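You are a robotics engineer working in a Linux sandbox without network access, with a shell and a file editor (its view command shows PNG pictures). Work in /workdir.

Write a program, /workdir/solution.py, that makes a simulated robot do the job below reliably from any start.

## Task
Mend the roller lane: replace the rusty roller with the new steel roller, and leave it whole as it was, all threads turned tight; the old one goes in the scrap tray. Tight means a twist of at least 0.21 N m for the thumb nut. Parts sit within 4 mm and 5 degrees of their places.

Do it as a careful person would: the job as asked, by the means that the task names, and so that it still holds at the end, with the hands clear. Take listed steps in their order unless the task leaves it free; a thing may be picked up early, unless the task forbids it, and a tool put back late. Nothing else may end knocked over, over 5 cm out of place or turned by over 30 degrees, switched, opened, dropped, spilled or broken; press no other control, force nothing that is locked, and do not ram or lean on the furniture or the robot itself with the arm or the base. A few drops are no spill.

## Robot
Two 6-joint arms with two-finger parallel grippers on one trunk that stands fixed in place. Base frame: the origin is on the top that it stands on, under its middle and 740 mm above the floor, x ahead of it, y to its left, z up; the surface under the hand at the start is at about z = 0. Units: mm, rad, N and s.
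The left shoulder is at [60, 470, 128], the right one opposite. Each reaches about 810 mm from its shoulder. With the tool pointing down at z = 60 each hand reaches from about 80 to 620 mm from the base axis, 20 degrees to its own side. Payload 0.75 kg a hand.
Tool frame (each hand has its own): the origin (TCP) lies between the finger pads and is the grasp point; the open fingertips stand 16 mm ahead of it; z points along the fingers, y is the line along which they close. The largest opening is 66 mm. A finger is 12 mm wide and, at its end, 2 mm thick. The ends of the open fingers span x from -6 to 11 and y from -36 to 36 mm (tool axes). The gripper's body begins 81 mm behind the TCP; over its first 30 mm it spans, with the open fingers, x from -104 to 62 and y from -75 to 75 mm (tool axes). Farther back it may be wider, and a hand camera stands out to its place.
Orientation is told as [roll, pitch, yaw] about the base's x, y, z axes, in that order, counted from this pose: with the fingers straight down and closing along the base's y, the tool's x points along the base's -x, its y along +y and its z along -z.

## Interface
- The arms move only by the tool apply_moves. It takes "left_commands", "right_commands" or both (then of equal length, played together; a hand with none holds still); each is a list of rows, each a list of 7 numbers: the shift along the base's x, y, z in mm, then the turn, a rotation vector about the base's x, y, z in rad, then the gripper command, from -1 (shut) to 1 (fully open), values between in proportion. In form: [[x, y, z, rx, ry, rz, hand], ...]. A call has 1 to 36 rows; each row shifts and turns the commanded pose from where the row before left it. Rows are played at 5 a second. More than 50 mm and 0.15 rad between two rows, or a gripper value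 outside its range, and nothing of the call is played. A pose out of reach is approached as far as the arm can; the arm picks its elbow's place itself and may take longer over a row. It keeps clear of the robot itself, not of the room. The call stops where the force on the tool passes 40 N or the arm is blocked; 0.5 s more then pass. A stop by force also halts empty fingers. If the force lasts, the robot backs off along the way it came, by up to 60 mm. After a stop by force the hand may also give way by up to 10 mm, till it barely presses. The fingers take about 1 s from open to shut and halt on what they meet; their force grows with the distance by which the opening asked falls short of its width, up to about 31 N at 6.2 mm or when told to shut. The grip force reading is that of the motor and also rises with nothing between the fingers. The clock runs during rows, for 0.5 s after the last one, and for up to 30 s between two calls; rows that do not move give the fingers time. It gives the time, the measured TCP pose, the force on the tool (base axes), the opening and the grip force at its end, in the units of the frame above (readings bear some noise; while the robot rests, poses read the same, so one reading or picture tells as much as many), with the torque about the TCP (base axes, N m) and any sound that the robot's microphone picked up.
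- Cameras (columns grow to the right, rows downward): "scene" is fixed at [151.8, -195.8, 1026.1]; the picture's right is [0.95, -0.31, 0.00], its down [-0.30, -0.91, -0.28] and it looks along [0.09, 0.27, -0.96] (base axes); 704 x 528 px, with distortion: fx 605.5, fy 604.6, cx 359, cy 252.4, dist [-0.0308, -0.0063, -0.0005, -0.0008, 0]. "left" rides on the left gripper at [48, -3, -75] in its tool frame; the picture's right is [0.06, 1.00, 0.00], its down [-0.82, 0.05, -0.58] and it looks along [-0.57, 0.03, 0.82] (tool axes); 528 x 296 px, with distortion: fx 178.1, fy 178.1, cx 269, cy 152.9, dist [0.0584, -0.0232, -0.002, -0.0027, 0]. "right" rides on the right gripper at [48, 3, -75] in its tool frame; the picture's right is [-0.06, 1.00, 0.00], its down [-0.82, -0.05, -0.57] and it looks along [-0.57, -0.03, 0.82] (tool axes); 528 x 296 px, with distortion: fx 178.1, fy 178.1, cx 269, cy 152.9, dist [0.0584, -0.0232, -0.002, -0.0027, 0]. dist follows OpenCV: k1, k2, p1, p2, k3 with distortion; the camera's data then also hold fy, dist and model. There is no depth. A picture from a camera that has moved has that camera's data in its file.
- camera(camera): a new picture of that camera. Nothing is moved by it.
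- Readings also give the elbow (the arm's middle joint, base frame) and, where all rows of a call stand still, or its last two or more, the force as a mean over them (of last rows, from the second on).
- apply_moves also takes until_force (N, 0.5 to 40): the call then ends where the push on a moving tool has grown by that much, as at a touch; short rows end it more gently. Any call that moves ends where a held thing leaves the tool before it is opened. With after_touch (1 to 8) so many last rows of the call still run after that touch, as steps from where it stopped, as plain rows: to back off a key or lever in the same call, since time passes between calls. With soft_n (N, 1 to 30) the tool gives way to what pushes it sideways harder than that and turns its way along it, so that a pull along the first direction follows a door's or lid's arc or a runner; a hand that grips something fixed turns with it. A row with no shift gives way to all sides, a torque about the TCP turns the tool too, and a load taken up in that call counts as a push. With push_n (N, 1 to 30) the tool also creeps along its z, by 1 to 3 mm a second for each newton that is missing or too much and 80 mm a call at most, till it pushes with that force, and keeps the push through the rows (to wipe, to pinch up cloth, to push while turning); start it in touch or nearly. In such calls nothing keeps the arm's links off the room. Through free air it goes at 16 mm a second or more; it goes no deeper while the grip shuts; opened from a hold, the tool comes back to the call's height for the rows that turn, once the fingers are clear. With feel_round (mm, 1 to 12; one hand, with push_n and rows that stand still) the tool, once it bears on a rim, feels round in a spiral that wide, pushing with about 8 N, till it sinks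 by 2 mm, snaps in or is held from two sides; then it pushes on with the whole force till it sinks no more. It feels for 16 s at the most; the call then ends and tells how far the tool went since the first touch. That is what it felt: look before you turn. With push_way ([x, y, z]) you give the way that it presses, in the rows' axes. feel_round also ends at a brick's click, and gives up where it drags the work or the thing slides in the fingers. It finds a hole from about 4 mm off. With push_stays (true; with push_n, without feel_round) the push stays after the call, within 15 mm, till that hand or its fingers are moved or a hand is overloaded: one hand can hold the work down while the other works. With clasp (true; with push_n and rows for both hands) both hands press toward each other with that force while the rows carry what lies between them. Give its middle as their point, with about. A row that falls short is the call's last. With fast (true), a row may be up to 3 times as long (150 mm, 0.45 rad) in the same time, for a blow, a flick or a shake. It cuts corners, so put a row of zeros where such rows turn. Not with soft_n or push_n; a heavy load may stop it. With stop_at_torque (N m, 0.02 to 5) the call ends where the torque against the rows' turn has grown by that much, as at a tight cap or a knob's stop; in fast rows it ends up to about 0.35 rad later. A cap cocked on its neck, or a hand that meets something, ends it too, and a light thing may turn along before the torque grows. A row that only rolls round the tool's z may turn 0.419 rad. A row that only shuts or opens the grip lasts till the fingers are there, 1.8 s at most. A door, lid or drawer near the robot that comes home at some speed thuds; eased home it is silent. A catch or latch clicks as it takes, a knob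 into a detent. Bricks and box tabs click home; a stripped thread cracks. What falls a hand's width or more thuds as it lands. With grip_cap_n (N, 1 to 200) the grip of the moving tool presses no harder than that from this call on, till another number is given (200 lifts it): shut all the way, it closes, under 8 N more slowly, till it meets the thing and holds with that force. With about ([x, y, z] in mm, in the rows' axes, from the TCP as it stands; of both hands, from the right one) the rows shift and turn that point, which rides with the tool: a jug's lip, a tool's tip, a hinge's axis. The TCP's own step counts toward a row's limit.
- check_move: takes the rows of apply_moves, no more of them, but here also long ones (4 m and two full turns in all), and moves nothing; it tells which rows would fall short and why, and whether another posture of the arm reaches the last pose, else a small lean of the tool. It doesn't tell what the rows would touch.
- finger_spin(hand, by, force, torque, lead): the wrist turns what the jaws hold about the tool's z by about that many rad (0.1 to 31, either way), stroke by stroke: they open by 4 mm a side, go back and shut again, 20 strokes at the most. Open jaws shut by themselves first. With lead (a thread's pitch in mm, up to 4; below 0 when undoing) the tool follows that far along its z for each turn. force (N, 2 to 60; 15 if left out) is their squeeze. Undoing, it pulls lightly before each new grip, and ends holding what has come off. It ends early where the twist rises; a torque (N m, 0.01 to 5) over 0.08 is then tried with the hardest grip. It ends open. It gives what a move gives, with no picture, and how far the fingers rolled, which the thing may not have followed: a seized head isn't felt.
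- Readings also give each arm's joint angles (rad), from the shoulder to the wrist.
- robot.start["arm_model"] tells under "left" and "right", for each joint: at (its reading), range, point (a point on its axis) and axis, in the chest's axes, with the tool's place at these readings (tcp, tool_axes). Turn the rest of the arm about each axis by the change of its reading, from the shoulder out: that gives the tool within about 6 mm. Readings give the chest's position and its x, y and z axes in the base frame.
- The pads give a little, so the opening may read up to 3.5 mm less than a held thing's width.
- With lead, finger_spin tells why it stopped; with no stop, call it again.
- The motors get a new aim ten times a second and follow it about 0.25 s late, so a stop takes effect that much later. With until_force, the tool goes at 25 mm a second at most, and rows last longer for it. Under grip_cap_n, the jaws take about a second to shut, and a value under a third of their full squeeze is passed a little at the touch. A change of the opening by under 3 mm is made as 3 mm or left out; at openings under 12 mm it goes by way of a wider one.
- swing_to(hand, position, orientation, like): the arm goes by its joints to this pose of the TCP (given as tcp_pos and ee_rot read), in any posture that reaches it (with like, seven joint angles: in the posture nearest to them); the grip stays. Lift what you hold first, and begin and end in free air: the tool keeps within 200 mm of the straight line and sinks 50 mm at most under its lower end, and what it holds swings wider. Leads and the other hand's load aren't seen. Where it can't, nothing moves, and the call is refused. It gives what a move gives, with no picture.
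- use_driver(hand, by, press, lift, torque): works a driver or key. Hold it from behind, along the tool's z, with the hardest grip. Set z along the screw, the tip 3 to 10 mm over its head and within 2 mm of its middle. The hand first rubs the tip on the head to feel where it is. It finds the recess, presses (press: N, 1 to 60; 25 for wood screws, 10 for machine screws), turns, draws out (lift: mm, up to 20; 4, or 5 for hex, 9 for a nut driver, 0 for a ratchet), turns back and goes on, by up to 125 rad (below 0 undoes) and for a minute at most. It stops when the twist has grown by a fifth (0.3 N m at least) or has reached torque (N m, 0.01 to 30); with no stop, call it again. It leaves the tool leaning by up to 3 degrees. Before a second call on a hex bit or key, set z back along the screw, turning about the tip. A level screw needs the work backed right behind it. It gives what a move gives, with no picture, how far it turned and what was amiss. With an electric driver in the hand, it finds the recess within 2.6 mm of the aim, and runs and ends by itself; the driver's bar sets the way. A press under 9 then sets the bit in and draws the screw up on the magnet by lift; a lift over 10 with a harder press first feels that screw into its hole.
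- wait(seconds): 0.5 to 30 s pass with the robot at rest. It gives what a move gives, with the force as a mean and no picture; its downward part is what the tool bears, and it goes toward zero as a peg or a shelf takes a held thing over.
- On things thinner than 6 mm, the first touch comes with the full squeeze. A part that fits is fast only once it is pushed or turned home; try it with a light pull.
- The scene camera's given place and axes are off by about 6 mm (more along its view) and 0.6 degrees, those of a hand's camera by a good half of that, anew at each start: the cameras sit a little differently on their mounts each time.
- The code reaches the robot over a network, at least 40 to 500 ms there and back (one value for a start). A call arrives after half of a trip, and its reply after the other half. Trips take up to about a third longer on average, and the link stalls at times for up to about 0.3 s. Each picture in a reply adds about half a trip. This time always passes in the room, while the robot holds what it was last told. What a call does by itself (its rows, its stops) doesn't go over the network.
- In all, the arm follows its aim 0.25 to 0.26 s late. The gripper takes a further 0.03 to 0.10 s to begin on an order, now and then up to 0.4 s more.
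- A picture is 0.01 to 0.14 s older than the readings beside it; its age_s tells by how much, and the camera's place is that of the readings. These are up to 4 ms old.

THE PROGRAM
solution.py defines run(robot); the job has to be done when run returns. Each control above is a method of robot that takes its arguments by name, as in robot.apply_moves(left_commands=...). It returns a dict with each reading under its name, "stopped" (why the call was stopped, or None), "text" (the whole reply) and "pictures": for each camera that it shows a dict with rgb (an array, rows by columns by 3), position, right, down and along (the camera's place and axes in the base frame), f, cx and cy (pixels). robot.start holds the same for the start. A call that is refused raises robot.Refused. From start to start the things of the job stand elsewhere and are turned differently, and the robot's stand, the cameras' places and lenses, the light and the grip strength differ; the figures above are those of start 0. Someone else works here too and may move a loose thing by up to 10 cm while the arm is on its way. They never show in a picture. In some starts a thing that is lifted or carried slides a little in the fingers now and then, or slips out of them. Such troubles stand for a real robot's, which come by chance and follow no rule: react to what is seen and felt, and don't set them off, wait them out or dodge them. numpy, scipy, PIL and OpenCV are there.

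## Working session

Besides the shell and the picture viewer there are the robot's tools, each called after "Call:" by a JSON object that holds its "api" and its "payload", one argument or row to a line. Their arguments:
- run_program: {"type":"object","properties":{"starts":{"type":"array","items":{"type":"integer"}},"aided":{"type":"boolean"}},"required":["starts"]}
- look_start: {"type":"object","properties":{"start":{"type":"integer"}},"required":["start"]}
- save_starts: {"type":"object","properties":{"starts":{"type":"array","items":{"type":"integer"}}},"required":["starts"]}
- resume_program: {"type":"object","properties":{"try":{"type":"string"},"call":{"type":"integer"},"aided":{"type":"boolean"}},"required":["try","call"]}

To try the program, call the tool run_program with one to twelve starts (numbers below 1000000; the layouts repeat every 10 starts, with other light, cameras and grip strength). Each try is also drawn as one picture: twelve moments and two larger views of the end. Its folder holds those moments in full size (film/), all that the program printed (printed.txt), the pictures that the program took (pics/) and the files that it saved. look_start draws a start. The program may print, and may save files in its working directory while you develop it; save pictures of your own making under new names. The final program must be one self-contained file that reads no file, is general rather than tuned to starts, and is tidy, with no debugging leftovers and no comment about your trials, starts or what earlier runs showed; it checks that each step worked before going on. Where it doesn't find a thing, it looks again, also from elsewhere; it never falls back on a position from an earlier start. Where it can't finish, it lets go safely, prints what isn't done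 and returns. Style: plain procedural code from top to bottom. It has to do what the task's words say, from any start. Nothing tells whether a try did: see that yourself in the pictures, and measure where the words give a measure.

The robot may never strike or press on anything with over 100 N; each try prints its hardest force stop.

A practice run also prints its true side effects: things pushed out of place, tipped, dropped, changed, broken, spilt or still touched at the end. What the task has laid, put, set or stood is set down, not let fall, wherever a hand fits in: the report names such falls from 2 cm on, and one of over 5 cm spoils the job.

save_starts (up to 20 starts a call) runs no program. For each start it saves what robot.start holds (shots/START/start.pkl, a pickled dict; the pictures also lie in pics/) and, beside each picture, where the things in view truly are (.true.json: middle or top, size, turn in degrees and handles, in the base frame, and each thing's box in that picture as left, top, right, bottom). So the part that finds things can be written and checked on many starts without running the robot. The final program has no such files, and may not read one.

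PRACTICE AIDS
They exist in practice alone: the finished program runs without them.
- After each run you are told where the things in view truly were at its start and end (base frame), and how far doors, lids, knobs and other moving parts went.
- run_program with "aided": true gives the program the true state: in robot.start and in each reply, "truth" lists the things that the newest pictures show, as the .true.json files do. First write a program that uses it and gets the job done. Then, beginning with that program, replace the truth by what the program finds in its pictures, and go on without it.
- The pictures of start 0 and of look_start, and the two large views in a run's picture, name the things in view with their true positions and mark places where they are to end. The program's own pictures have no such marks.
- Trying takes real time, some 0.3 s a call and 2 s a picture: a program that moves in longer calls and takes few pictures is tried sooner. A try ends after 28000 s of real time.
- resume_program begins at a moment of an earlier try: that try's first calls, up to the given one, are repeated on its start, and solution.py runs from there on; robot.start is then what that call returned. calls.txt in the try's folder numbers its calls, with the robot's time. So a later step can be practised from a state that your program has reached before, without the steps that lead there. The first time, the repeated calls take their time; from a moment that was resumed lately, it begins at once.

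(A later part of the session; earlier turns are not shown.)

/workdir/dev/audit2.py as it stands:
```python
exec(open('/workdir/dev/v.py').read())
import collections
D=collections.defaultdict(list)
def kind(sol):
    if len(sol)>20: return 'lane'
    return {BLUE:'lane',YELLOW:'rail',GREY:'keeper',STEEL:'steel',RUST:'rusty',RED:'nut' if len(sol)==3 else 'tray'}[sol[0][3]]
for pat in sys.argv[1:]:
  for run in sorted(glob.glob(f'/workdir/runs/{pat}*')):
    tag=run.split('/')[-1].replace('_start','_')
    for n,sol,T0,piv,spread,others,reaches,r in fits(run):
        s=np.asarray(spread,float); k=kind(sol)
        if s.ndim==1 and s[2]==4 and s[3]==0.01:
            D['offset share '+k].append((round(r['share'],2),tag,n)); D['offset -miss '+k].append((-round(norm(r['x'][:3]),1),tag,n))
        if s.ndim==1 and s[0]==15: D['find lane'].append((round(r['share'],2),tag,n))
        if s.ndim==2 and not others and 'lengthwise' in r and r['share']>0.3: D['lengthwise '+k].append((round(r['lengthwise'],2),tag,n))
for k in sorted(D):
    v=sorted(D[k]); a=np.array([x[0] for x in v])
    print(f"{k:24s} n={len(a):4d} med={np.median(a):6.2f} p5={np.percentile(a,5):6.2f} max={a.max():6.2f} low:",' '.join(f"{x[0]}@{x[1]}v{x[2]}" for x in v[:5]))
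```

Call:
{"api": "run_program", "payload": {
  "starts": [134,135,1025,1021,1039,1040,1053,1046,1042,1032]
}}

```text
start 134: the program ran to its end; ended at 1654 s after 966 calls; force stops 0; side effects: none; picture: runs/042_start134/film.png
truly, at the start (base frame, mm): roller lane frame middle [232.0, 165.0, 51.0], turned -66.0 degrees; steel roller middle [176.0, 290.0, 45.0], turned -66.0 degrees; steel roller middle [198.0, 240.0, 45.0], turned -66.0 degrees; steel roller middle [220.0, 190.0, 45.0], turned -66.0 degrees; steel roller middle [255.0, -76.0, 30.0], turned -90.0 degrees; steel roller middle [265.0, 89.0, 45.0], turned -66.0 degrees; steel roller middle [287.0, 39.0, 45.0], turned -66.0 degrees; keeper bar middle [153.0, 130.0, 56.0], turned -66.0 degrees; guide rail middle [153.0, 130.0, 75.0], turned -66.0 degrees; keeper bar middle [310.0, 199.0, 56.0], turned -66.0 degrees; guide rail middle [310.0, 199.0, 75.0], turned -66.0 degrees; thumb nut middle [153.0, 130.0, 96.0], turned -66.0 degrees; thumb nut middle [310.0, 199.0, 96.0], turned -66.0 degrees; rusty roller middle [243.0, 139.0, 45.0], turned -66.0 degrees; scrap tray top [389.0, -192.0, 4.0], turned -86.0 degrees; roller lane leaflet middle [541.0, 102.0, 133.0], turned -90.0 degrees
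truly, at the end (base frame, mm): roller lane frame middle [232.0, 165.0, 51.0], turned -66.0 degrees; steel roller middle [176.0, 290.0, 45.0], turned -66.0 degrees; steel roller middle [198.0, 239.0, 45.0], turned -66.0 degrees; steel roller middle [221.0, 189.0, 45.0], turned -66.0 degrees; steel roller middle [243.0, 139.0, 45.0], turned -66.0 degrees; steel roller middle [265.0, 89.0, 45.0], turned -66.0 degrees; steel roller middle [287.0, 38.0, 45.0], turned -66.0 degrees; keeper bar middle [153.0, 130.0, 56.0], turned -66.0 degrees; guide rail middle [154.0, 130.0, 75.0], turned -66.0 degrees; keeper bar middle [310.0, 200.0, 56.0], turned -66.0 degrees; guide rail middle [310.0, 198.0, 75.0], turned -66.0 degrees; thumb nut middle [153.0, 130.0, 96.0], turned 70.0 degrees; thumb nut middle [310.0, 199.0, 96.0], turned 63.0 degrees; rusty roller middle [393.0, -194.0, 20.0], turned -87.0 degrees; scrap tray top [389.0, -192.0, 4.0], turned -86.0 degrees
The lane is mended, and the rusty roller is in the scrap tray.

start 135: the program ran to its end; ended at 1533 s after 1148 calls; force stops 0; side effects: none; picture: runs/042_start135/film.png
truly, at the start (base frame, mm): roller lane frame middle [295.0, 213.0, 51.0], turned -74.0 degrees; steel roller middle [257.0, 345.0, 45.0], turned -74.0 degrees; steel roller middle [272.0, 292.0, 45.0], turned -74.0 degrees; steel roller middle [288.0, 240.0, 45.0], turned -74.0 degrees; steel roller middle [255.0, -76.0, 30.0], turned -90.0 degrees; steel roller middle [318.0, 134.0, 45.0], turned -74.0 degrees; steel roller middle [333.0, 81.0, 45.0], turned -74.0 degrees; keeper bar middle [213.0, 190.0, 56.0], turned -74.0 degrees; guide rail middle [213.0, 190.0, 75.0], turned -74.0 degrees; keeper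 bar middle [377.0, 237.0, 56.0], turned -74.0 degrees; guide rail middle [377.0, 237.0, 75.0], turned -74.0 degrees; thumb nut middle [213.0, 190.0, 96.0], turned -74.0 degrees; thumb nut middle [377.0, 237.0, 96.0], turned -74.0 degrees; rusty roller middle [303.0, 187.0, 45.0], turned -74.0 degrees; scrap tray top [146.0, -214.0, 4.0], turned -73.0 degrees; scrap tray middle [146.0, -214.0, 18.0], turned -73.0 degrees
truly, at the end (base frame, mm): roller lane frame middle [295.0, 213.0, 51.0], turned -74.0 degrees; steel roller middle [257.0, 346.0, 45.0], turned -74.0 degrees; steel roller middle [272.0, 293.0, 45.0], turned -74.0 degrees; steel roller middle [287.0, 240.0, 45.0], turned -74.0 degrees; steel roller middle [301.0, 186.0, 45.0], turned -74.0 degrees; steel roller middle [318.0, 134.0, 45.0], turned -74.0 degrees; steel roller middle [333.0, 82.0, 45.0], turned -74.0 degrees; keeper bar middle [213.0, 189.0, 56.0], turned -74.0 degrees; guide rail middle [213.0, 190.0, 75.0], turned -74.0 degrees; keeper bar middle [377.0, 236.0, 56.0], turned -74.0 degrees; guide rail middle [378.0, 237.0, 75.0], turned -74.0 degrees; thumb nut middle [213.0, 190.0, 96.0], turned -2.0 degrees; thumb nut middle [377.0, 237.0, 96.0], turned 58.0 degrees; rusty roller middle [141.0, -217.0, 20.0], turned -72.0 degrees; scrap tray top [146.0, -214.0, 4.0], turned -73.0 degrees
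Trouble: the far guide rail slipped out of the fingers.
Trouble: the near guide rail is not where it was.
The lane is mended, and the rusty roller is in the scrap tray.

start 1025: the program ran to its end; ended at 1257 s after 987 calls; force stops 0; side effects: none; picture: runs/042_start1025/film.png
truly, at the start (base frame, mm): roller lane frame middle [295.0, 213.0, 51.0], turned -74.0 degrees; steel roller middle [257.0, 345.0, 45.0], turned -74.0 degrees; steel roller middle [272.0, 292.0, 45.0], turned -74.0 degrees; steel roller middle [288.0, 240.0, 45.0], turned -74.0 degrees; steel roller middle [255.0, -76.0, 30.0], turned -90.0 degrees; steel roller middle [318.0, 134.0, 45.0], turned -74.0 degrees; steel roller middle [333.0, 81.0, 45.0], turned -74.0 degrees; keeper bar middle [213.0, 190.0, 56.0], turned -74.0 degrees; guide rail middle [213.0, 190.0, 75.0], turned -74.0 degrees; keeper bar middle [377.0, 237.0, 56.0], turned -74.0 degrees; guide rail middle [377.0, 237.0, 75.0], turned -74.0 degrees; thumb nut middle [213.0, 190.0, 96.0], turned -74.0 degrees; thumb nut middle [377.0, 237.0, 96.0], turned -74.0 degrees; rusty roller middle [303.0, 187.0, 45.0], turned -74.0 degrees; scrap tray top [146.0, -214.0, 4.0], turned -73.0 degrees; scrap tray middle [146.0, -214.0, 18.0], turned -73.0 degrees
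truly, at the end (base frame, mm): roller lane frame middle [295.0, 213.0, 51.0], turned -74.0 degrees; steel roller middle [257.0, 345.0, 45.0], turned -74.0 degrees; steel roller middle [273.0, 292.0, 45.0], turned -74.0 degrees; steel roller middle [288.0, 239.0, 45.0], turned -74.0 degrees; steel roller middle [303.0, 186.0, 45.0], turned -74.0 degrees; steel roller middle [318.0, 133.0, 45.0], turned -74.0 degrees; steel roller middle [333.0, 80.0, 45.0], turned -74.0 degrees; keeper bar middle [213.0, 189.0, 56.0], turned -74.0 degrees; guide rail middle [213.0, 189.0, 75.0], turned -74.0 degrees; keeper bar middle [377.0, 237.0, 56.0], turned -74.0 degrees; guide rail middle [377.0, 237.0, 75.0], turned -74.0 degrees; thumb nut middle [213.0, 190.0, 96.0], turned 58.0 degrees; thumb nut middle [377.0, 237.0, 96.0], turned 1.0 degrees; rusty roller middle [141.0, -212.0, 20.0], turned -72.0 degrees; scrap tray top [146.0, -214.0, 4.0], turned -73.0 degrees
The lane is mended, and the rusty roller is in the scrap tray.

start 1021: the program ran to its end; ended at 1506 s after 1120 calls; force stops 0; side effects: none; picture: runs/042_start1021/film.png
truly, at the start (base frame, mm): roller lane frame middle [297.0, 263.0, 51.0], turned -111.0 degrees; steel roller middle [346.0, 392.0, 45.0], turned -111.0 degrees; steel roller middle [327.0, 340.0, 45.0], turned -111.0 degrees; steel roller middle [307.0, 289.0, 45.0], turned -111.0 degrees; steel roller middle [355.0, -76.0, 30.0], turned -90.0 degrees; steel roller middle [268.0, 186.0, 45.0], turned -111.0 degrees; steel roller middle [248.0, 135.0, 45.0], turned -111.0 degrees; keeper bar middle [217.0, 294.0, 56.0], turned -111.0 degrees; guide rail middle [217.0, 294.0, 75.0], turned -111.0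 degrees; keeper bar middle [377.0, 233.0, 56.0], turned -111.0 degrees; guide rail middle [377.0, 233.0, 75.0], turned -111.0 degrees; thumb nut middle [217.0, 294.0, 96.0], turned -111.0 degrees; thumb nut middle [377.0, 233.0, 96.0], turned -111.0 degrees; rusty roller middle [287.0, 238.0, 45.0], turned -111.0 degrees; scrap tray top [412.0, -179.0, 4.0], turned -83.0 degrees; scrap tray middle [412.0, -179.0, 18.0], turned -83.0 degrees
truly, at the end (base frame, mm): roller lane frame middle [297.0, 263.0, 51.0], turned -111.0 degrees; steel roller middle [346.0, 391.0, 45.0], turned -111.0 degrees; steel roller middle [327.0, 340.0, 45.0], turned -111.0 degrees; steel roller middle [307.0, 288.0, 45.0], turned -111.0 degrees; steel roller middle [288.0, 238.0, 45.0], turned -111.0 degrees; steel roller middle [267.0, 186.0, 45.0], turned -111.0 degrees; steel roller middle [248.0, 134.0, 45.0], turned -111.0 degrees; keeper bar middle [217.0, 293.0, 56.0], turned -111.0 degrees; guide rail middle [217.0, 294.0, 75.0], turned -111.0 degrees; keeper bar middle [377.0, 233.0, 56.0], turned -111.0 degrees; guide rail middle [377.0, 232.0, 75.0], turned -111.0 degrees; thumb nut middle [217.0, 294.0, 96.0], turned 10.0 degrees; thumb nut middle [377.0, 233.0, 96.0], turned 4.0 degrees; rusty roller middle [410.0, -181.0, 20.0], turned -83.0 degrees; scrap tray top [412.0, -179.0, 4.0], turned -83.0 degrees
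Trouble: the far thumb nut is not where it was.
The lane is mended, and the rusty roller is in the scrap tray.

start 1039: the program ran to its end; ended at 1256 s after 989 calls; force stops 0; side effects: none; picture: runs/042_start1039/film.png
truly, at the start (base frame, mm): roller lane frame middle [397.0, 387.0, 51.0], turned -121.0 degrees; steel roller middle [468.0, 506.0, 45.0], turned -121.0 degrees; steel roller middle [440.0, 458.0, 45.0], turned -121.0 degrees; steel roller middle [412.0, 411.0, 45.0], turned -121.0 degrees; steel roller middle [355.0, -76.0, 30.0], turned -90.0 degrees; steel roller middle [355.0, 316.0, 45.0], turned -121.0 degrees; steel roller middle [327.0, 269.0, 45.0], turned -121.0 degrees; keeper bar middle [324.0, 431.0, 56.0], turned -121.0 degrees; guide rail middle [324.0, 431.0, 75.0], turned -121.0 degrees; keeper bar middle [471.0, 344.0, 56.0], turned -121.0 degrees; guide rail middle [471.0, 344.0, 75.0], turned -121.0 degrees; thumb nut middle [324.0, 431.0, 96.0], turned -121.0 degrees; thumb nut middle [471.0, 344.0, 96.0], turned -121.0 degrees; rusty roller middle [383.0, 364.0, 45.0], turned -121.0 degrees; scrap tray top [277.0, -182.0, 4.0], turned 103.0 degrees; scrap tray middle [277.0, -182.0, 18.0], turned 103.0 degrees
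truly, at the end (base frame, mm): roller lane frame middle [398.0, 387.0, 51.0], turned -121.0 degrees; steel roller middle [468.0, 506.0, 45.0], turned -121.0 degrees; steel roller middle [440.0, 459.0, 45.0], turned -121.0 degrees; steel roller middle [412.0, 411.0, 45.0], turned -121.0 degrees; steel roller middle [385.0, 364.0, 45.0], turned -121.0 degrees; steel roller middle [356.0, 317.0, 45.0], turned -121.0 degrees; steel roller middle [328.0, 270.0, 45.0], turned -121.0 degrees; keeper bar middle [325.0, 431.0, 56.0], turned -121.0 degrees; guide rail middle [325.0, 431.0, 75.0], turned -121.0 degrees; keeper bar middle [471.0, 343.0, 56.0], turned -121.0 degrees; guide rail middle [471.0, 343.0, 75.0], turned -121.0 degrees; thumb nut middle [324.0, 431.0, 96.0], turned 13.0 degrees; thumb nut middle [471.0, 344.0, 96.0], turned 16.0 degrees; rusty roller middle [270.0, -180.0, 20.0], turned -76.0 degrees; scrap tray top [277.0, -182.0, 4.0], turned 103.0 degrees
The lane is mended, and the rusty roller is in the scrap tray.

start 1040: the program ran to its end; ended at 1965 s after 1184 calls; force stops 0; side effects: none; picture: runs/042_start1040/film.png
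truly, at the start (base frame, mm): roller lane frame middle [199.0, 149.0, 51.0], turned -91.0 degrees; steel roller middle [203.0, 286.0, 45.0], turned -91.0 degrees; steel roller middle [201.0, 231.0, 45.0], turned -91.0 degrees; steel roller middle [200.0, 176.0, 45.0], turned -91.0 degrees; steel roller middle [355.0, -76.0, 30.0], turned -90.0 degrees; steel roller middle [197.0, 66.0, 45.0], turned -91.0 degrees; steel roller middle [196.0, 11.0, 45.0], turned -91.0 degrees; keeper bar middle [114.0, 151.0, 56.0], turned -91.0 degrees; guide rail middle [114.0, 151.0, 75.0], turned -91.0 degrees; keeper bar middle [285.0, 146.0, 56.0], turned -91.0 degrees; guide rail middle [285.0, 146.0, 75.0], turned -91.0 degrees; thumb nut middle [114.0, 151.0, 96.0], turned -91.0 degrees; thumb nut middle [285.0, 146.0, 96.0], turned -91.0 degrees; rusty roller middle [198.0, 121.0, 45.0], turned -91.0 degrees; scrap tray top [351.0, -203.0, 4.0], turned -105.0 degrees; roller lane leaflet middle [650.0, 113.0, 133.0], turned -87.0 degrees
truly, at the end (base frame, mm): roller lane frame middle [199.0, 149.0, 51.0], turned -91.0 degrees; steel roller middle [203.0, 287.0, 45.0], turned -91.0 degrees; steel roller middle [201.0, 232.0, 45.0], turned -91.0 degrees; steel roller middle [200.0, 177.0, 45.0], turned -91.0 degrees; steel roller middle [198.0, 121.0, 45.0], turned -91.0 degrees; steel roller middle [197.0, 67.0, 45.0], turned -91.0 degrees; steel roller middle [196.0, 12.0, 45.0], turned -91.0 degrees; keeper bar middle [113.0, 152.0, 56.0], turned -91.0 degrees; guide rail middle [113.0, 152.0, 75.0], turned -91.0 degrees; keeper bar middle [284.0, 146.0, 56.0], turned -91.0 degrees; guide rail middle [285.0, 147.0, 75.0], turned -91.0 degrees; thumb nut middle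 [114.0, 151.0, 96.0], turned -127.0 degrees; thumb nut middle [285.0, 146.0, 96.0], turned -15.0 degrees; rusty roller middle [349.0, -201.0, 20.0], turned -105.0 degrees; scrap tray top [351.0, -203.0, 4.0], turned -105.0 degrees
Trouble: the near keeper bar is not where it was.
Trouble: the near guide rail slipped out of the fingers.
The lane is mended, and the rusty roller is in the scrap tray.

start 1053: the program ran to its end; ended at 1348 s after 979 calls; force stops 0; side effects: none; picture: runs/042_start1053/film.png
truly, at the start (base frame, mm): roller lane frame middle [275.0, 218.0, 51.0], turned -77.0 degrees; steel roller middle [245.0, 352.0, 45.0], turned -77.0 degrees; steel roller middle [257.0, 298.0, 45.0], turned -77.0 degrees; steel roller middle [269.0, 245.0, 45.0], turned -77.0 degrees; steel roller middle [255.0, -76.0, 30.0], turned -90.0 degrees; steel roller middle [294.0, 138.0, 45.0], turned -77.0 degrees; steel roller middle [306.0, 84.0, 45.0], turned -77.0 degrees; keeper bar middle [192.0, 199.0, 56.0], turned -77.0 degrees; guide rail middle [192.0, 199.0, 75.0], turned -77.0 degrees; keeper bar middle [359.0, 237.0, 56.0], turned -77.0 degrees; guide rail middle [359.0, 237.0, 75.0], turned -77.0 degrees; thumb nut middle [192.0, 199.0, 96.0], turned -77.0 degrees; thumb nut middle [359.0, 237.0, 96.0], turned -77.0 degrees; rusty roller middle [281.0, 191.0, 45.0], turned -77.0 degrees; scrap tray top [223.0, -178.0, 4.0], turned -95.0 degrees; scrap tray middle [223.0, -178.0, 18.0], turned -95.0 degrees
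truly, at the end (base frame, mm): roller lane frame middle [275.0, 218.0, 51.0], turned -77.0 degrees; steel roller middle [245.0, 352.0, 45.0], turned -77.0 degrees; steel roller middle [257.0, 298.0, 45.0], turned -77.0 degrees; steel roller middle [269.0, 244.0, 45.0], turned -77.0 degrees; steel roller middle [283.0, 191.0, 45.0], turned -77.0 degrees; steel roller middle [294.0, 137.0, 45.0], turned -77.0 degrees; steel roller middle [306.0, 83.0, 45.0], turned -77.0 degrees; keeper bar middle [193.0, 199.0, 56.0], turned -77.0 degrees; guide rail middle [192.0, 200.0, 75.0], turned -77.0 degrees; keeper bar middle [359.0, 237.0, 56.0], turned -77.0 degrees; guide rail middle [359.0, 237.0, 75.0], turned -77.0 degrees; thumb nut middle [192.0, 199.0, 96.0], turned 55.0 degrees; thumb nut middle [359.0, 237.0, 96.0], turned 58.0 degrees; rusty roller middle [223.0, -181.0, 20.0], turned -95.0 degrees; scrap tray top [223.0, -177.0, 4.0], turned -95.0 degrees
The lane is mended, and the rusty roller is in the scrap tray.

start 1046: the program ran to its end; ended at 1393 s after 979 calls; force stops 0; side effects: none; picture: runs/042_start1046/film.png
truly, at the start (base frame, mm): roller lane frame middle [280.0, 237.0, 51.0], turned -100.0 degrees; steel roller middle [303.0, 373.0, 45.0], turned -100.0 degrees; steel roller middle [294.0, 319.0, 45.0], turned -100.0 degrees; steel roller middle [284.0, 264.0, 45.0], turned -100.0 degrees; steel roller middle [355.0, -76.0, 30.0], turned -90.0 degrees; steel roller middle [265.0, 156.0, 45.0], turned -100.0 degrees; steel roller middle [256.0, 102.0, 45.0], turned -100.0 degrees; keeper bar middle [195.0, 252.0, 56.0], turned -100.0 degrees; guide rail middle [195.0, 252.0, 75.0], turned -100.0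 degrees; keeper bar middle [364.0, 222.0, 56.0], turned -100.0 degrees; guide rail middle [364.0, 222.0, 75.0], turned -100.0 degrees; thumb nut middle [195.0, 252.0, 96.0], turned -100.0 degrees; thumb nut middle [364.0, 222.0, 96.0], turned -100.0 degrees; rusty roller middle [275.0, 210.0, 45.0], turned -100.0 degrees; scrap tray top [423.0, -192.0, 4.0], turned -94.0 degrees; roller lane leaflet middle [623.0, 103.0, 133.0], turned -94.0 degrees
truly, at the end (base frame, mm): roller lane frame middle [280.0, 237.0, 51.0], turned -100.0 degrees; steel roller middle [303.0, 372.0, 45.0], turned -100.0 degrees; steel roller middle [294.0, 318.0, 45.0], turned -100.0 degrees; steel roller middle [284.0, 264.0, 45.0], turned -100.0 degrees; steel roller middle [275.0, 210.0, 45.0], turned -100.0 degrees; steel roller middle [265.0, 155.0, 45.0], turned -100.0 degrees; steel roller middle [256.0, 101.0, 45.0], turned -100.0 degrees; keeper bar middle [196.0, 251.0, 56.0], turned -100.0 degrees; guide rail middle [195.0, 252.0, 75.0], turned -100.0 degrees; keeper bar middle [363.0, 222.0, 56.0], turned -100.0 degrees; guide rail middle [363.0, 223.0, 75.0], turned -100.0 degrees; thumb nut middle [195.0, 252.0, 96.0], turned 31.0 degrees; thumb nut middle [364.0, 222.0, 96.0], turned 30.0 degrees; rusty roller middle [420.0, -195.0, 20.0], turned -95.0 degrees; scrap tray top [423.0, -192.0, 4.0], turned -94.0 degrees
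Trouble: the new roller's place is out of the left arm's reach.
The lane is mended, and the rusty roller is in the scrap tray.

start 1042: the program ran to its end; ended at 1444 s after 1042 calls; force stops 0; side effects: none; picture: runs/042_start1042/film.png
truly, at the start (base frame, mm): roller lane frame middle [335.0, 227.0, 51.0], turned -95.0 degrees; steel roller middle [347.0, 364.0, 45.0], turned -95.0 degrees; steel roller middle [342.0, 309.0, 45.0], turned -95.0 degrees; steel roller middle [338.0, 254.0, 45.0], turned -95.0 degrees; steel roller middle [355.0, -76.0, 30.0], turned -90.0 degrees; steel roller middle [328.0, 145.0, 45.0], turned -95.0 degrees; steel roller middle [323.0, 90.0, 45.0], turned -95.0 degrees; keeper bar middle [250.0, 234.0, 56.0], turned -95.0 degrees; guide rail middle [250.0, 234.0, 75.0], turned -95.0 degrees; keeper bar middle [420.0, 220.0, 56.0], turned -95.0 degrees; guide rail middle [420.0, 220.0, 75.0], turned -95.0 degrees; thumb nut middle [250.0, 234.0, 96.0], turned -95.0 degrees; thumb nut middle [420.0, 220.0, 96.0], turned -95.0 degrees; rusty roller middle [333.0, 200.0, 45.0], turned -95.0 degrees; roller lane leaflet middle [608.0, 169.0, 133.0], turned -87.0 degrees; scrap tray middle [467.0, -214.0, 18.0], turned -96.0 degrees
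truly, at the end (base frame, mm): roller lane frame middle [335.0, 227.0, 51.0], turned -95.0 degrees; steel roller middle [347.0, 363.0, 45.0], turned -95.0 degrees; steel roller middle [342.0, 309.0, 45.0], turned -95.0 degrees; steel roller middle [337.0, 254.0, 45.0], turned -95.0 degrees; steel roller middle [333.0, 199.0, 45.0], turned -95.0 degrees; steel roller middle [328.0, 144.0, 45.0], turned -95.0 degrees; steel roller middle [323.0, 89.0, 45.0], turned -95.0 degrees; keeper bar middle [251.0, 234.0, 56.0], turned -95.0 degrees; guide rail middle [250.0, 234.0, 75.0], turned -95.0 degrees; keeper bar middle [420.0, 220.0, 56.0], turned -95.0 degrees; guide rail middle [421.0, 219.0, 75.0], turned -95.0 degrees; thumb nut middle [250.0, 234.0, 96.0], turned 36.0 degrees; thumb nut middle [420.0, 220.0, 96.0], turned 30.0 degrees; rusty roller middle [466.0, -215.0, 20.0], turned -96.0 degrees; scrap tray top [467.0, -214.0, 4.0], turned -96.0 degrees
Trouble: the new roller is not where it was.
Trouble: a pose is out of the left arm's reach.
The lane is mended, and the rusty roller is in the scrap tray.

start 1032: the program ran to its end; ended at 1573 s after 999 calls; force stops 0; side effects: none; picture: runs/042_start1032/film.png
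truly, at the start (base frame, mm): roller lane frame middle [335.0, 227.0, 51.0], turned -95.0 degrees; steel roller middle [347.0, 364.0, 45.0], turned -95.0 degrees; steel roller middle [342.0, 309.0, 45.0], turned -95.0 degrees; steel roller middle [338.0, 254.0, 45.0], turned -95.0 degrees; steel roller middle [355.0, -76.0, 30.0], turned -90.0 degrees; steel roller middle [328.0, 145.0, 45.0], turned -95.0 degrees; steel roller middle [323.0, 90.0, 45.0], turned -95.0 degrees; keeper bar middle [250.0, 234.0, 56.0], turned -95.0 degrees; guide rail middle [250.0, 234.0, 75.0], turned -95.0 degrees; keeper bar middle [420.0, 220.0, 56.0], turned -95.0 degrees; guide rail middle [420.0, 220.0, 75.0], turned -95.0 degrees; thumb nut middle [250.0, 234.0, 96.0], turned -95.0 degrees; thumb nut middle [420.0, 220.0, 96.0], turned -95.0 degrees; rusty roller middle [333.0, 200.0, 45.0], turned -95.0 degrees; scrap tray top [467.0, -214.0, 4.0], turned -96.0 degrees; roller lane leaflet middle [608.0, 169.0, 133.0], turned -87.0 degrees
truly, at the end (base frame, mm): roller lane frame middle [335.0, 227.0, 51.0], turned -95.0 degrees; steel roller middle [347.0, 363.0, 45.0], turned -95.0 degrees; steel roller middle [342.0, 309.0, 45.0], turned -95.0 degrees; steel roller middle [337.0, 254.0, 45.0], turned -95.0 degrees; steel roller middle [334.0, 200.0, 45.0], turned -95.0 degrees; steel roller middle [328.0, 144.0, 45.0], turned -95.0 degrees; steel roller middle [323.0, 89.0, 45.0], turned -95.0 degrees; keeper bar middle [250.0, 234.0, 56.0], turned -95.0 degrees; guide rail middle [251.0, 234.0, 75.0], turned -95.0 degrees; keeper bar middle [420.0, 220.0, 56.0], turned -95.0 degrees; guide rail middle [421.0, 219.0, 75.0], turned -95.0 degrees; thumb nut middle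 [250.0, 234.0, 96.0], turned 32.0 degrees; thumb nut middle [420.0, 220.0, 96.0], turned 30.0 degrees; rusty roller middle [466.0, -216.0, 20.0], turned -96.0 degrees; scrap tray top [467.0, -214.0, 4.0], turned -96.0 degrees
Trouble: the new roller's place is out of the left arm's reach.
The lane is mended, and the rusty roller is in the scrap tray.
```

```bash
cd /workdir; python3 dev/audit.py 042 | cut -c1-190 | grep -v "^grip\|count"; python3 dev/audit2.py 042 | cut -c1-170; grep -n "SHORT\|STOPPED\|SOUND" runs/042_*/log.txt | cut -c1-170 | sed 's/ \+/ /g' | grep -v "torque against" | head -30; cat runs/034_start12[079]/printed.txt | grep slipped; grep -h DROP runs/034_start12[079]/log.txt
```

```text
hold guide rail                              n= 101 med=  0.97 p5=  0.89 max=  1.00 low: 0.38@042_135v30! 0.84@042_1046v105 0.85@042_1025v99
hold keeper bar                              n= 100 med=  0.94 p5=  0.87 max=  0.99 low: 0.78@042_135v108 0.82@042_1032v100 0.86@042_1042v115
hold new roller                              n=  44 med=  0.83 p5=  0.59 max=  0.98 low: 0.36@042_1039v91 0.48@042_1042v107 0.58@042_1046v84
hold rusty roller                            n=  50 med=  0.97 p5=  0.87 max=  1.00 low: 0.77@042_1021v77 0.85@042_134v76 0.87@042_1042v77
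hold thumb nut                               n= 100 med=  0.88 p5=  0.81 max=  0.97 low: 0.78@042_134v24 0.8@042_1042v155 0.8@042_135v154
locate guide rail in approach share          n=  64 med=  1.00 p5=  0.97 max=  1.00 low: 0.65@042_135v126! 0.94@042_1042v118 0.95@042_1042v132
locate guide rail in inspect share           n=   1 med=  1.00 p5=  1.00 max=  1.00 low: 1.0@042_135v127
locate guide rail in set_down share          n=  20 med=  1.00 p5=  0.97 max=  1.00 low: 0.96@042_1042v58 0.97@042_1042v32 0.97@042_135v73
locate keeper bar in approach share          n=  62 med=  1.00 p5=  0.96 max=  1.00 low: 0.0@042_1040v113! 0.91@042_1046v97 0.95@042_1032v111
locate keeper bar in inspect share           n=   1 med=  0.91 p5=  0.91 max=  0.91 low: 0.91@042_1040v114
locate keeper bar in set_down share          n=  20 med=  1.00 p5=  0.99 max=  1.00 low: 0.96@042_1046v38 0.99@042_1032v38 0.99@042_1032v64
locate lane in approach share                n= 213 med=  0.75 p5=  0.63 max=  0.91 low: 0.55@042_1046v67 0.58@042_1046v35 0.59@042_1039v66
locate lane in inspect share                 n=  30 med=  0.80 p5=  0.70 max=  0.88 low: 0.58@042_1042v3 0.7@042_1021v1 0.71@042_1042v1
locate lane in offset_seen share             n= 376 med=  0.81 p5=  0.69 max=  0.92 low: 0.61@042_1032v94 0.61@042_1042v130 0.61@042_1046v101
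locate lane in seat share                    n= 144 med=  0.80 p5=  0.60 max=  0.94 low: 0.53@042_1021v93 0.54@042_1021v92 0.54@042_1042v108
locate new roller in approach share          n=  45 med=  0.72 p5=  0.46 max=  0.99 low: 0.36@042_1040v86 0.45@042_1040v85 0.46@042_1039v82
locate new roller in inspect share           n=  22 med=  0.56 p5=  0.38 max=  0.89 low: 0.36@042_1040v12 0.38@042_1046v80 0.42@042_1032v80
locate new roller in set_down share          n=   5 med=  0.97 p5=  0.91 max=  1.00 low: 0.9@042_1032v86 0.94@042_1040v89 0.97@042_1021v85
locate rusty roller in approach share        n=  30 med=  0.91 p5=  0.69 max=  0.99 low: 0.65@042_134v72 0.67@042_1039v72 0.71@042_135v87
locate rusty roller in inspect share         n=  10 med=  0.69 p5=  0.61 max=  0.80 low: 0.6@042_135v86 0.62@042_134v71 0.68@042_1021v71
locate rusty roller in set_down share        n=  20 med=  0.95 p5=  0.88 max=  0.99 low: 0.79@042_134v78 0.88@042_1042v70 0.89@042_1046v70
locate scrap tray in inspect share           n=  50 med=  0.88 p5=  0.80 max=  0.96 low: 0.68@042_134v9 0.78@042_1040v10 0.79@042_1053v10
locate thumb nut in approach share           n=  62 med=  0.88 p5=  0.74 max=  1.00 low: 0.0@042_1021v125! 0.73@042_134v118 0.73@042_134v132
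locate thumb nut in inspect share            n=   3 med=  0.62 p5=  0.48 max=  0.74 low: 0.46@042_1021v127! 0.62@042_1021v126! 0.74@042_1021v128
locate thumb nut in set_down share           n=  20 med=  0.91 p5=  0.87 max=  0.96 low: 0.78@042_1025v53 0.87@042_1021v26 0.87@042_1046v52
search guide rail in inspect                 n=   1 med=  0.95 p5=  0.95 max=  0.95 low: 0.95@042_135v127
search keeper bar in inspect                 n=   1 med=  0.65 p5=  0.65 max=  0.65 low: 0.65@042_1040v114
search lane in find_lane                     n=  10 med=  0.57 p5=  0.22 max=  0.66 low: 0.22@042_1042v0 0.22@042_135v0 0.29@042_1039v0
search lane in inspect                       n=  30 med=  0.52 p5=  0.44 max=  0.60 low: 0.43@042_1025v2 0.44@042_1040v2 0.45@042_1039v3
search new roller in hunt                    n=  10 med=  0.71 p5=  0.50 max=  0.89 low: 0.41@042_1042v11 0.62@042_1046v11 0.64@042_1040v11
search new roller in inspect                 n=  26 med=  0.84 p5= -0.04 max=  0.93 low: -0.05@042_1042v82 -0.04@042_1042v80 -0.04@042_1042v83
search rusty roller in inspect               n=  10 med=  0.66 p5=  0.43 max=  0.71 low: 0.29@042_134v71 0.6@042_1025v72 0.62@042_1021v71
search scrap tray in hunt                    n=  10 med=  0.95 p5=  0.56 max=  0.97 low: 0.49@042_135v7 0.64@042_1042v7 0.7@042_1039v7
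search scrap tray in inspect                 n=  50 med=  0.73 p5=  0.46 max=  0.99 low: 0.44@042_1021v76 0.45@042_1040v80 0.46@042_1042v76
search thumb nut in inspect                  n=   3 med=  0.37 p5=  0.30 max=  0.59 low: 0.29@042_1021v127 0.37@042_1021v126 0.59@042_1021v128
find lane                n=  10 med=  0.82 p5=  0.77 max=  0.92 low: 0.77@042_1039v0 0.78@042_1032v0 0.78@042_1042v0 0.8@042_1040v0 0.81@042_135v0
lengthwise keeper        n=  83 med=  0.90 p5=  0.84 max=  0.92 low: 0.82@042_1032v109 0.83@042_1025v89 0.83@042_1042v110 0.84@042_1039v94 0.84@042_1039v108
lengthwise lane          n= 818 med=  0.74 p5=  0.59 max=  0.94 low: 0.48@042_1042v3 0.48@042_1042v4 0.48@042_135v136 0.49@042_1032v128 0.5@042_1040v123
lengthwise nut           n=  85 med=  0.85 p5=  0.71 max=  0.95 low: 0.42@042_1021v127 0.57@042_1021v126 0.65@042_1021v128 0.71@042_1021v147 0.71@042_134v118
lengthwise rail          n=  87 med=  0.91 p5=  0.78 max=  0.94 low: 0.1@042_135v126 0.66@042_1042v118 0.7@042_1042v132 0.71@042_1042v58 0.78@042_1042v32
lengthwise rusty         n=  60 med=  0.82 p5=  0.67 max=  0.89 low: 0.57@042_134v72 0.62@042_134v78 0.67@042_1042v72 0.67@042_134v71 0.72@042_1025v72
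lengthwise steel         n=  73 med=  0.78 p5=  0.59 max=  0.88 low: 0.31@042_1042v12 0.44@042_1032v80 0.47@042_1025v82 0.55@042_1040v12 0.62@042_1053v12
lengthwise tray          n=  50 med=  0.77 p5=  0.52 max=  0.87 low: 0.33@042_134v9 0.49@042_1053v10 0.52@042_1025v9 0.53@042_1039v9 0.55@042_1046v9
offset -miss keeper      n=  20 med= -0.50 p5= -1.12 max= -0.20 low: -1.6@042_1039v114 -1.1@042_1046v115 -1.0@042_135v125 -0.9@042_1042v116 -0.8@042_1021v102
offset -miss nut         n= 326 med= -0.20 p5= -0.60 max= -0.00 low: -1.0@042_1040v43 -1.0@042_135v56 -0.9@042_1040v44 -0.9@042_1040v52 -0.9@042_134v143
offset -miss rail        n=  20 med= -1.50 p5= -2.75 max= -0.60 low: -3.6@042_1042v123 -2.7@042_1021v123 -2.5@042_1021v109 -2.5@042_1042v137 -2.0@042_1046v108
offset -miss steel       n=  10 med= -0.55 p5= -1.06 max= -0.20 low: -1.1@042_135v104 -1.0@042_1053v87 -0.9@042_1032v94 -0.7@042_1039v93 -0.6@042_1046v94
offset share keeper      n=  20 med=  0.68 p5=  0.59 max=  0.76 low: 0.56@042_1046v101 0.59@042_1042v116 0.59@042_1042v130 0.6@042_1039v100 0.61@042_1046v115
offset share nut         n= 326 med=  0.82 p5=  0.71 max=  0.95 low: 0.61@042_1042v151 0.62@042_1042v150 0.64@042_1042v164 0.65@042_134v126 0.67@042_1042v160
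offset share rail        n=  20 med=  0.94 p5=  0.87 max=  0.98 low: 0.87@042_1053v115 0.87@042_134v115 0.88@042_1042v123 0.91@042_1025v102 0.91@042_1039v121
offset share steel       n=  10 med=  0.96 p5=  0.94 max=  0.98 low: 0.94@042_1021v95 0.94@042_1046v94 0.95@042_1032v94 0.95@042_1042v109 0.96@042_1039v93
runs/042_start1021/log.txt:622: STOPPED stopped in row 36 (left hand): the torque grew by the amount asked; the commanded pose is now the measured one
runs/042_start1021/log.txt:712: STOPPED stopped in row 25 (left hand): the torque grew by the amount asked; the commanded pose is now the measured one
runs/042_start1025/log.txt:529: STOPPED stopped in row 28 (left hand): the torque grew by the amount asked; the commanded pose is now the measured one
runs/042_start1025/log.txt:619: STOPPED stopped in row 25 (left hand): the torque grew by the amount asked; the commanded pose is now the measured one
runs/042_start1032/log.txt:563: STOPPED stopped in row 26 (left hand): the torque grew by the amount asked; the commanded pose is now the measured one
runs/042_start1032/log.txt:653: STOPPED stopped in row 26 (left hand): the torque grew by the amount asked; the commanded pose is now the measured one
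runs/042_start1039/log.txt:536: STOPPED stopped in row 25 (left hand): the torque grew by the amount asked; the commanded pose is now the measured one
runs/042_start1039/log.txt:625: STOPPED stopped in row 26 (left hand): the torque grew by the amount asked; the commanded pose is now the measured one
runs/042_start1040/log.txt:528: STOPPED stopped in row 5 (left hand): the held thing left the tool; the commanded pose is now the measured one
runs/042_start1040/log.txt:674: STOPPED stopped in row 26 (left hand): the torque grew by the amount asked; the commanded pose is now the measured one
runs/042_start1040/log.txt:764: STOPPED stopped in row 26 (left hand): the torque grew by the amount asked; the commanded pose is now the measured one
runs/042_start1042/log.txt:582: STOPPED stopped in row 26 (left hand): the torque grew by the amount asked; the commanded pose is now the measured one
runs/042_start1042/log.txt:672: STOPPED stopped in row 25 (left hand): the torque grew by the amount asked; the commanded pose is now the measured one
runs/042_start1046/log.txt:546: STOPPED stopped in row 28 (left hand): the torque grew by the amount asked; the commanded pose is now the measured one
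runs/042_start1046/log.txt:634: STOPPED stopped in row 24 (left hand): the torque grew by the amount asked; the commanded pose is now the measured one
runs/042_start1053/log.txt:524: STOPPED stopped in row 26 (left hand): the torque grew by the amount asked; the commanded pose is now the measured one
runs/042_start1053/log.txt:612: STOPPED stopped in row 26 (left hand): the torque grew by the amount asked; the commanded pose is now the measured one
runs/042_start134/log.txt:271: SHORT left hand out of reach, approached as far as the arm can: row 3 (row 3: the arm is stretched; short by 5.0 mm and 0.087 rad)
runs/042_start134/log.txt:523: STOPPED stopped in row 25 (left hand): the torque grew by the amount asked; the commanded pose is now the measured one
runs/042_start134/log.txt:622: STOPPED stopped in row 26 (left hand): the torque grew by the amount asked; the commanded pose is now the measured one
runs/042_start135/log.txt:124: STOPPED stopped in row 1 (left hand): the held thing left the tool; the commanded pose is now the measured one
runs/042_start135/log.txt:338: SHORT right hand out of reach, approached as far as the arm can: row 18 (row 18: the arm is stretched; short by 6.0 mm and 0.0 rad)
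runs/042_start135/log.txt:649: STOPPED stopped in row 25 (left hand): the torque grew by the amount asked; the commanded pose is now the measured one
runs/042_start135/log.txt:739: STOPPED stopped in row 25 (left hand): the torque grew by the amount asked; the commanded pose is now the measured one
Trouble: the new roller slipped out of the fingers.
Trouble: the near keeper bar slipped out of the fingers.
Trouble: the far keeper bar slipped out of the fingers.
Trouble: the rusty roller slipped out of the fingers.
Trouble: the near keeper bar slipped out of the fingers.
Trouble: the far keeper bar slipped out of the fingers.
Trouble: the near thumb nut slipped out of the fingers.
Trouble: the near thumb nut slipped out of the fingers.
Trouble: the near keeper bar slipped out of the fingers.
Trouble: the new roller slipped out of the fingers.
Trouble: the far keeper bar slipped out of the fingers.
Trouble: the near keeper bar slipped out of the fingers.
        DROP new roller [162.1, -79.8, 149.7] opening 0.0
      DROP far keeper bar [413.7, 487.9, 158.0] opening 0.0
        DROP rusty roller [142.8, -89.6, 149.5] opening 0.0
      DROP far keeper bar [520.3, 588.9, 61.6] opening 0.0
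      DROP near thumb nut [345.5, 119.5, 147.6] opening 0.0
      DROP near keeper bar [278.0, 276.2, 151.4] opening 0.0
      DROP new roller [373.9, -37.4, 155.2] opening 0.0
      DROP far keeper bar [518.2, 497.8, 153.7] opening 0.0
      DROP near keeper bar [324.2, 427.7, 127.1] opening 17.6
```

```bash
cd /workdir && sed -n '/^refit new roller/,/^refit far keeper/p' runs/042_start1042/log.txt | cut -c1-200 | head -120
```

```text
refit new roller [c468]
  take left new roller [c468]
    find_again left new roller [c469]
      inspect left new roller [c469]
        v80 search new roller [ 75.7 293.3  30.  -96.3] -0.04 was [-44.3 293.3  30.  -90.3] 0.1s
        v81 search new roller [ -86.3  199.3   30.  -116.3] 0.17 was [-44.3 293.3  30.  -90.3] 0.1s
        v82 search new roller [-110.3  413.3   30.   -20.3] -0.05 was [-44.3 293.3  30.  -90.3] 0.1s
        v83 search new roller [ 17.7 379.3  30.  -36.3] -0.04 was [-44.3 293.3  30.  -90.3] 0.1s
       -> False
    TROUBLE find_again the new roller is not where it was
  TROUBLE take the new roller is not where it was
TROUBLE refit the new roller is not where it was
CHECKPOINT 479 put_right new roller t 675.9 cpu 22
put_right new roller [c479]
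  find_fallen new roller [c479]
    find_again left lane [c479]
      inspect left lane [c479]
        v84 search lane [336.9 215.2   0.  -97.2] 0.53 was [339.9 215.2   0.  -95.2] 0.4s
        v84 locate lane ok 0.75/498 at [312.7 217.6 196.   -5.5] corr [ 0.6 -0.2 -0.2 -0.   0.2 -0. ] thing [-0.4  0.2  0.   0. ]
       -> True
    views_round [-44.3 293.3  30.  -90.3] [c481]
      v85 locate lane FAILED 0.00/0 at [ -18.4  288.1  205.  -179.7] corr [ 0.  0.  0.  0. -0.  0.] thing [ 0.  0.  0. -0.]
      v86 locate lane ok 0.66/45 at [-106.8  357.1  198.1  -63.5] corr [-0.6  0.  -0.1 -0.  -0.3 -0.1] thing [0. 0. 0. 0.]
      v87 locate lane FAILED 0.00/0 at [  41.1  273.1  201.9 -177.9] corr [ 0.  0.  0.  0. -0.  0.] thing [0. 0. 0. 0.]
      v88 locate lane ok 0.84/72 at [ -38.6  295.3  197.4 -120.5] corr [-0.6  0.3 -0.4  0.2  0.3 -0. ] thing [0.1 0.  0.  0. ]
    match 5 [ 13.  60.  58.   0.  26. -53.] 0.43
    views_round [ 13.4  59.7  57.9 -52.9] [c492]
      v90 locate lane FAILED 0.00/0 at [  93.2  102.4  198.9 -153.3] corr [ 0.  0.  0.  0. -0. -0.] thing [0. 0. 0. 0.]
      v91 locate lane ok 0.64/158 at [ 29.4 199.2 203.9 -96.9] corr [ 0.3 -0.5 -0.2 -0.1 -0.1  0.1] thing [-0.   0.1  0.  -0. ]
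    match 7 [ 16.  52.  58.   0.  24. -51.] 0.37
    v91 recognise False lie 0 [-44. 293.  30.   0.   0. -90.] TRUE None
      shares {0: 0.16}
    match 8 [ 373.  -89.   36.    0.    0. -179.] 0.29
    views_round [ 372.7  -88.5   36.  -178.5] [c499]
      v93 locate lane ok 0.50/162 at [ 372.  -114.4  193.3   91.2] corr [ 2.6  2.3  0.2 -1.3  0.9 -1.8] thing [-0.  -0.2  0.   0.1]
      v94 locate lane ok 0.65/195 at [ 401.2 -172.7  198.7  107.9] corr [-0.9 -0.5 -0.  -0.1  0.1 -0.1] thing [0.  0.  0.  0.1]
      v95 locate lane ok 0.72/177 at [283.6 -79.9 201.7  -6.3] corr [-0.3  2.   0.2  0.5  0.6 -0.2] thing [ 0.1 -0.3  0.   0.1]
      v96 locate lane ok 0.63/111 at [ 282.7 -196.1  202.3   50.4] corr [-0.4 -1.5 -1.7 -0.4 -0.3  0.3] thing [0.  0.1 0.  0. ]
    match 12 [374. -84.  36.   0.   0.  -0.] 0.54
    v96 recognise True lie 0 [368. -88.  30.  -0.   1.   2.] TRUE None
      shares {0: 0.6}
  pick_up_fallen left new roller [6.9 0.  0.  0. ] [c509]
    v97 recognise True lie 0 [364. -88.  32.  -0.   0.   0.] TRUE None
      shares {0: 0.64}
    v98 recognise True lie 0 [363. -88.  32.  -0.  -0.   0.] TRUE None
      shares {0: 0.38}
    settle 6 [-0.8 -0.6  4.3 -0.1 -0.1  0. ]
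    lower 21.5(0.1,5.1):2 19.9(0.2,5.0):1 20.0(0.5,4.3):4 18.9(0.2,4.0):2 18.1(0.7,3.1):3 15.7(0.4,2.6):4 14.0(0.3,2.0):3 11.5(0.1,1.8):3 8.7(-0.1,1.2):4 2.6(-0.4,1.7):-0 2.1(-0.1,0.8):2 0.9(0.2,0.0):
    grip 0 F=[-10.4, 17.4, 0.7] T=[-0.13, -0.15, 0.09] o=31.0 g=33.1
    lift left new roller 150.0 [c539]
      v99 hold ok 0.89/97 [  -1.1    0.2   -1.1    0.3   -0.  -179.5]
TROUBLE put_right a pose is out of the left arm's reach
CHECKPOINT 542 put_right new roller t 820.6 cpu 33
put_right new roller [c542]
  put_on_bench left [c542]
    share_bench [c542]
    set_down left [210. -10.  16.   0.] [c542]
      v100 hold ok 0.79/88 [  -1.3    0.2   -0.7    1.2   -0.  -179.5]
      lower 48.9(-1.6,5.8):-5 48.1(-1.9,4.5):1 46.6(-2.0,4.8):2 43.7(-1.8,3.8):1 40.8(-1.9,4.4):2 37.6(-2.1,4.7):1 35.2(-2.4,4.7):1 32.4(-2.4,4.3):2 29.6(-2.4,4.3):2 26.8(-2.3,4.4):2 23.8(-2.4,4.0):2 
      v101 locate new roller ok 0.94/103 at [ 195.8   -1.    61.1 -179.3] corr [ 0.2  0.2 -0.2  0.  -0.1  0. ] thing [-0.5  0.5  0.   0.1]
refit new roller [c565]
  take left new roller [c565]
    find_again left new roller [c565]
      inspect left new roller [c565]
        v102 search new roller [203.7  -0.7  16.   -1.9] 0.89 was [203.7  -0.7  16.    0.1] 0.1s
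        v102 locate new roller ok 0.54/50 at [202.4  21.5 203.7 -90.1] corr [-0.  -0.1  0.4 -0.1 -0.1  0.2] thing [-0.   0.1  0.  -0.7]
       -> True
    pick_up left new roller [c569]
      approach left new roller [c569]
        v103 locate new roller ok 0.86/71 at [209.5   1.2 154.   -0.2] corr [ 0.2  0.1  0.4  0.  -0.  -0.1] thing [-1.  -0.   0.   0.6]
        v104 locate new roller ok 0.93/109 at [203.5  -0.6  60.1  -0.1] corr [-0.1  0.  -0.4  0.  -0.1 -0. ] thing [-0.2  0.1  0.   0.1]
        settle 0 [ 1.   0.  -0.7  0.2  0.4  0.2]
        v105 locate new roller ok 0.88/112 at [201.5   0.8  24.4  -0. ] corr [-0.  -0.  -0.4  0.  -0.1 -0. ] thing [-0.   0.3  0.   0. ]
        settle 2 [-0.6 -0.9  0.9 -0.3  0.   0. ]
      grip 0 F=[-3.4, 6.6, 0.9] T=[0.01, -0.19, -0.04] o=31.0 g=32.8
      lift left new roller [c579]
        v106 hold ok 0.84/90 [ 2.1  0.2 -0.1  0.  -0.8 -0. ]
  put_in_lane left [c582]
    seat left 0.0 [c582]
      v107 hold ok 0.48/47 [ 0.5 -0.1 -0.8 -0.  -3.4 -0.5]
      v107 locate lane ok 0.73/324 at [341.5 184.6 159.1  -5. ] corr [ 0.1  0.2 -0.  -0.   0.1  0.2] thing [-0. -0.  0. -0.]
      v108 hold ok 0.87/97 [ 1.6  0.  -1.1 -0.   0.  -0.1]
      v108 locate lane ok 0.54/254 at [338.4 189.5  83.   -5.6] corr [-0.3 -0.4  0.1 -0.  -0.1 -0. ] thing [ 0.   0.1  0.  -0. ]
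      settle 4 [-0.8  0.2 -0.   0.4 -0.1 -0.5]
      lower 8.3(-0.5,-1.5):-0 7.4(-0.7,-1.1):-0 5.3(-0.5,-1.5):-3 4.1(-0.3,-1.6):-2 1.7(-0.9,-1.9):-2 0.0(-0.9,-2.3):-1
      work_down left [341.1 187.4  51.9 175. ] 0.0 [c601]
        lower 18.6(-0.2,-2.4):-3 17.5(-0.1,-2.9):0 15.8(-0.4,-2.6):1 15.3(-0.0,-3.1):2 13.2(-0.2,-3.0):4 11.9(0.0,-2.5):6 11.2(0.1,-1.9):10
        wiggle left [341.2 185.5  51.9 175. ] 0.8 [c608]
        lower 5.0(-1.0,1.5):-1 5.0(-0.4,1.4):6 4.9(-0.4,1.4):11
       -> True
    offset_seen left new roller 2.0 [c615]
      v109 locate lane ok 0.63/396 at [339.8 184.1  94.3  -5.4] corr [-0.   0.2 -0.  -0.   0.  -0. ] thing [-0.  -0.1  0.  -0. ]
     -> [-0.01  0.16 -0.09]
CHECKPOINT 616 before 8 far keeper bar t 901.0 cpu 34
refit far keeper bar [c616]
```

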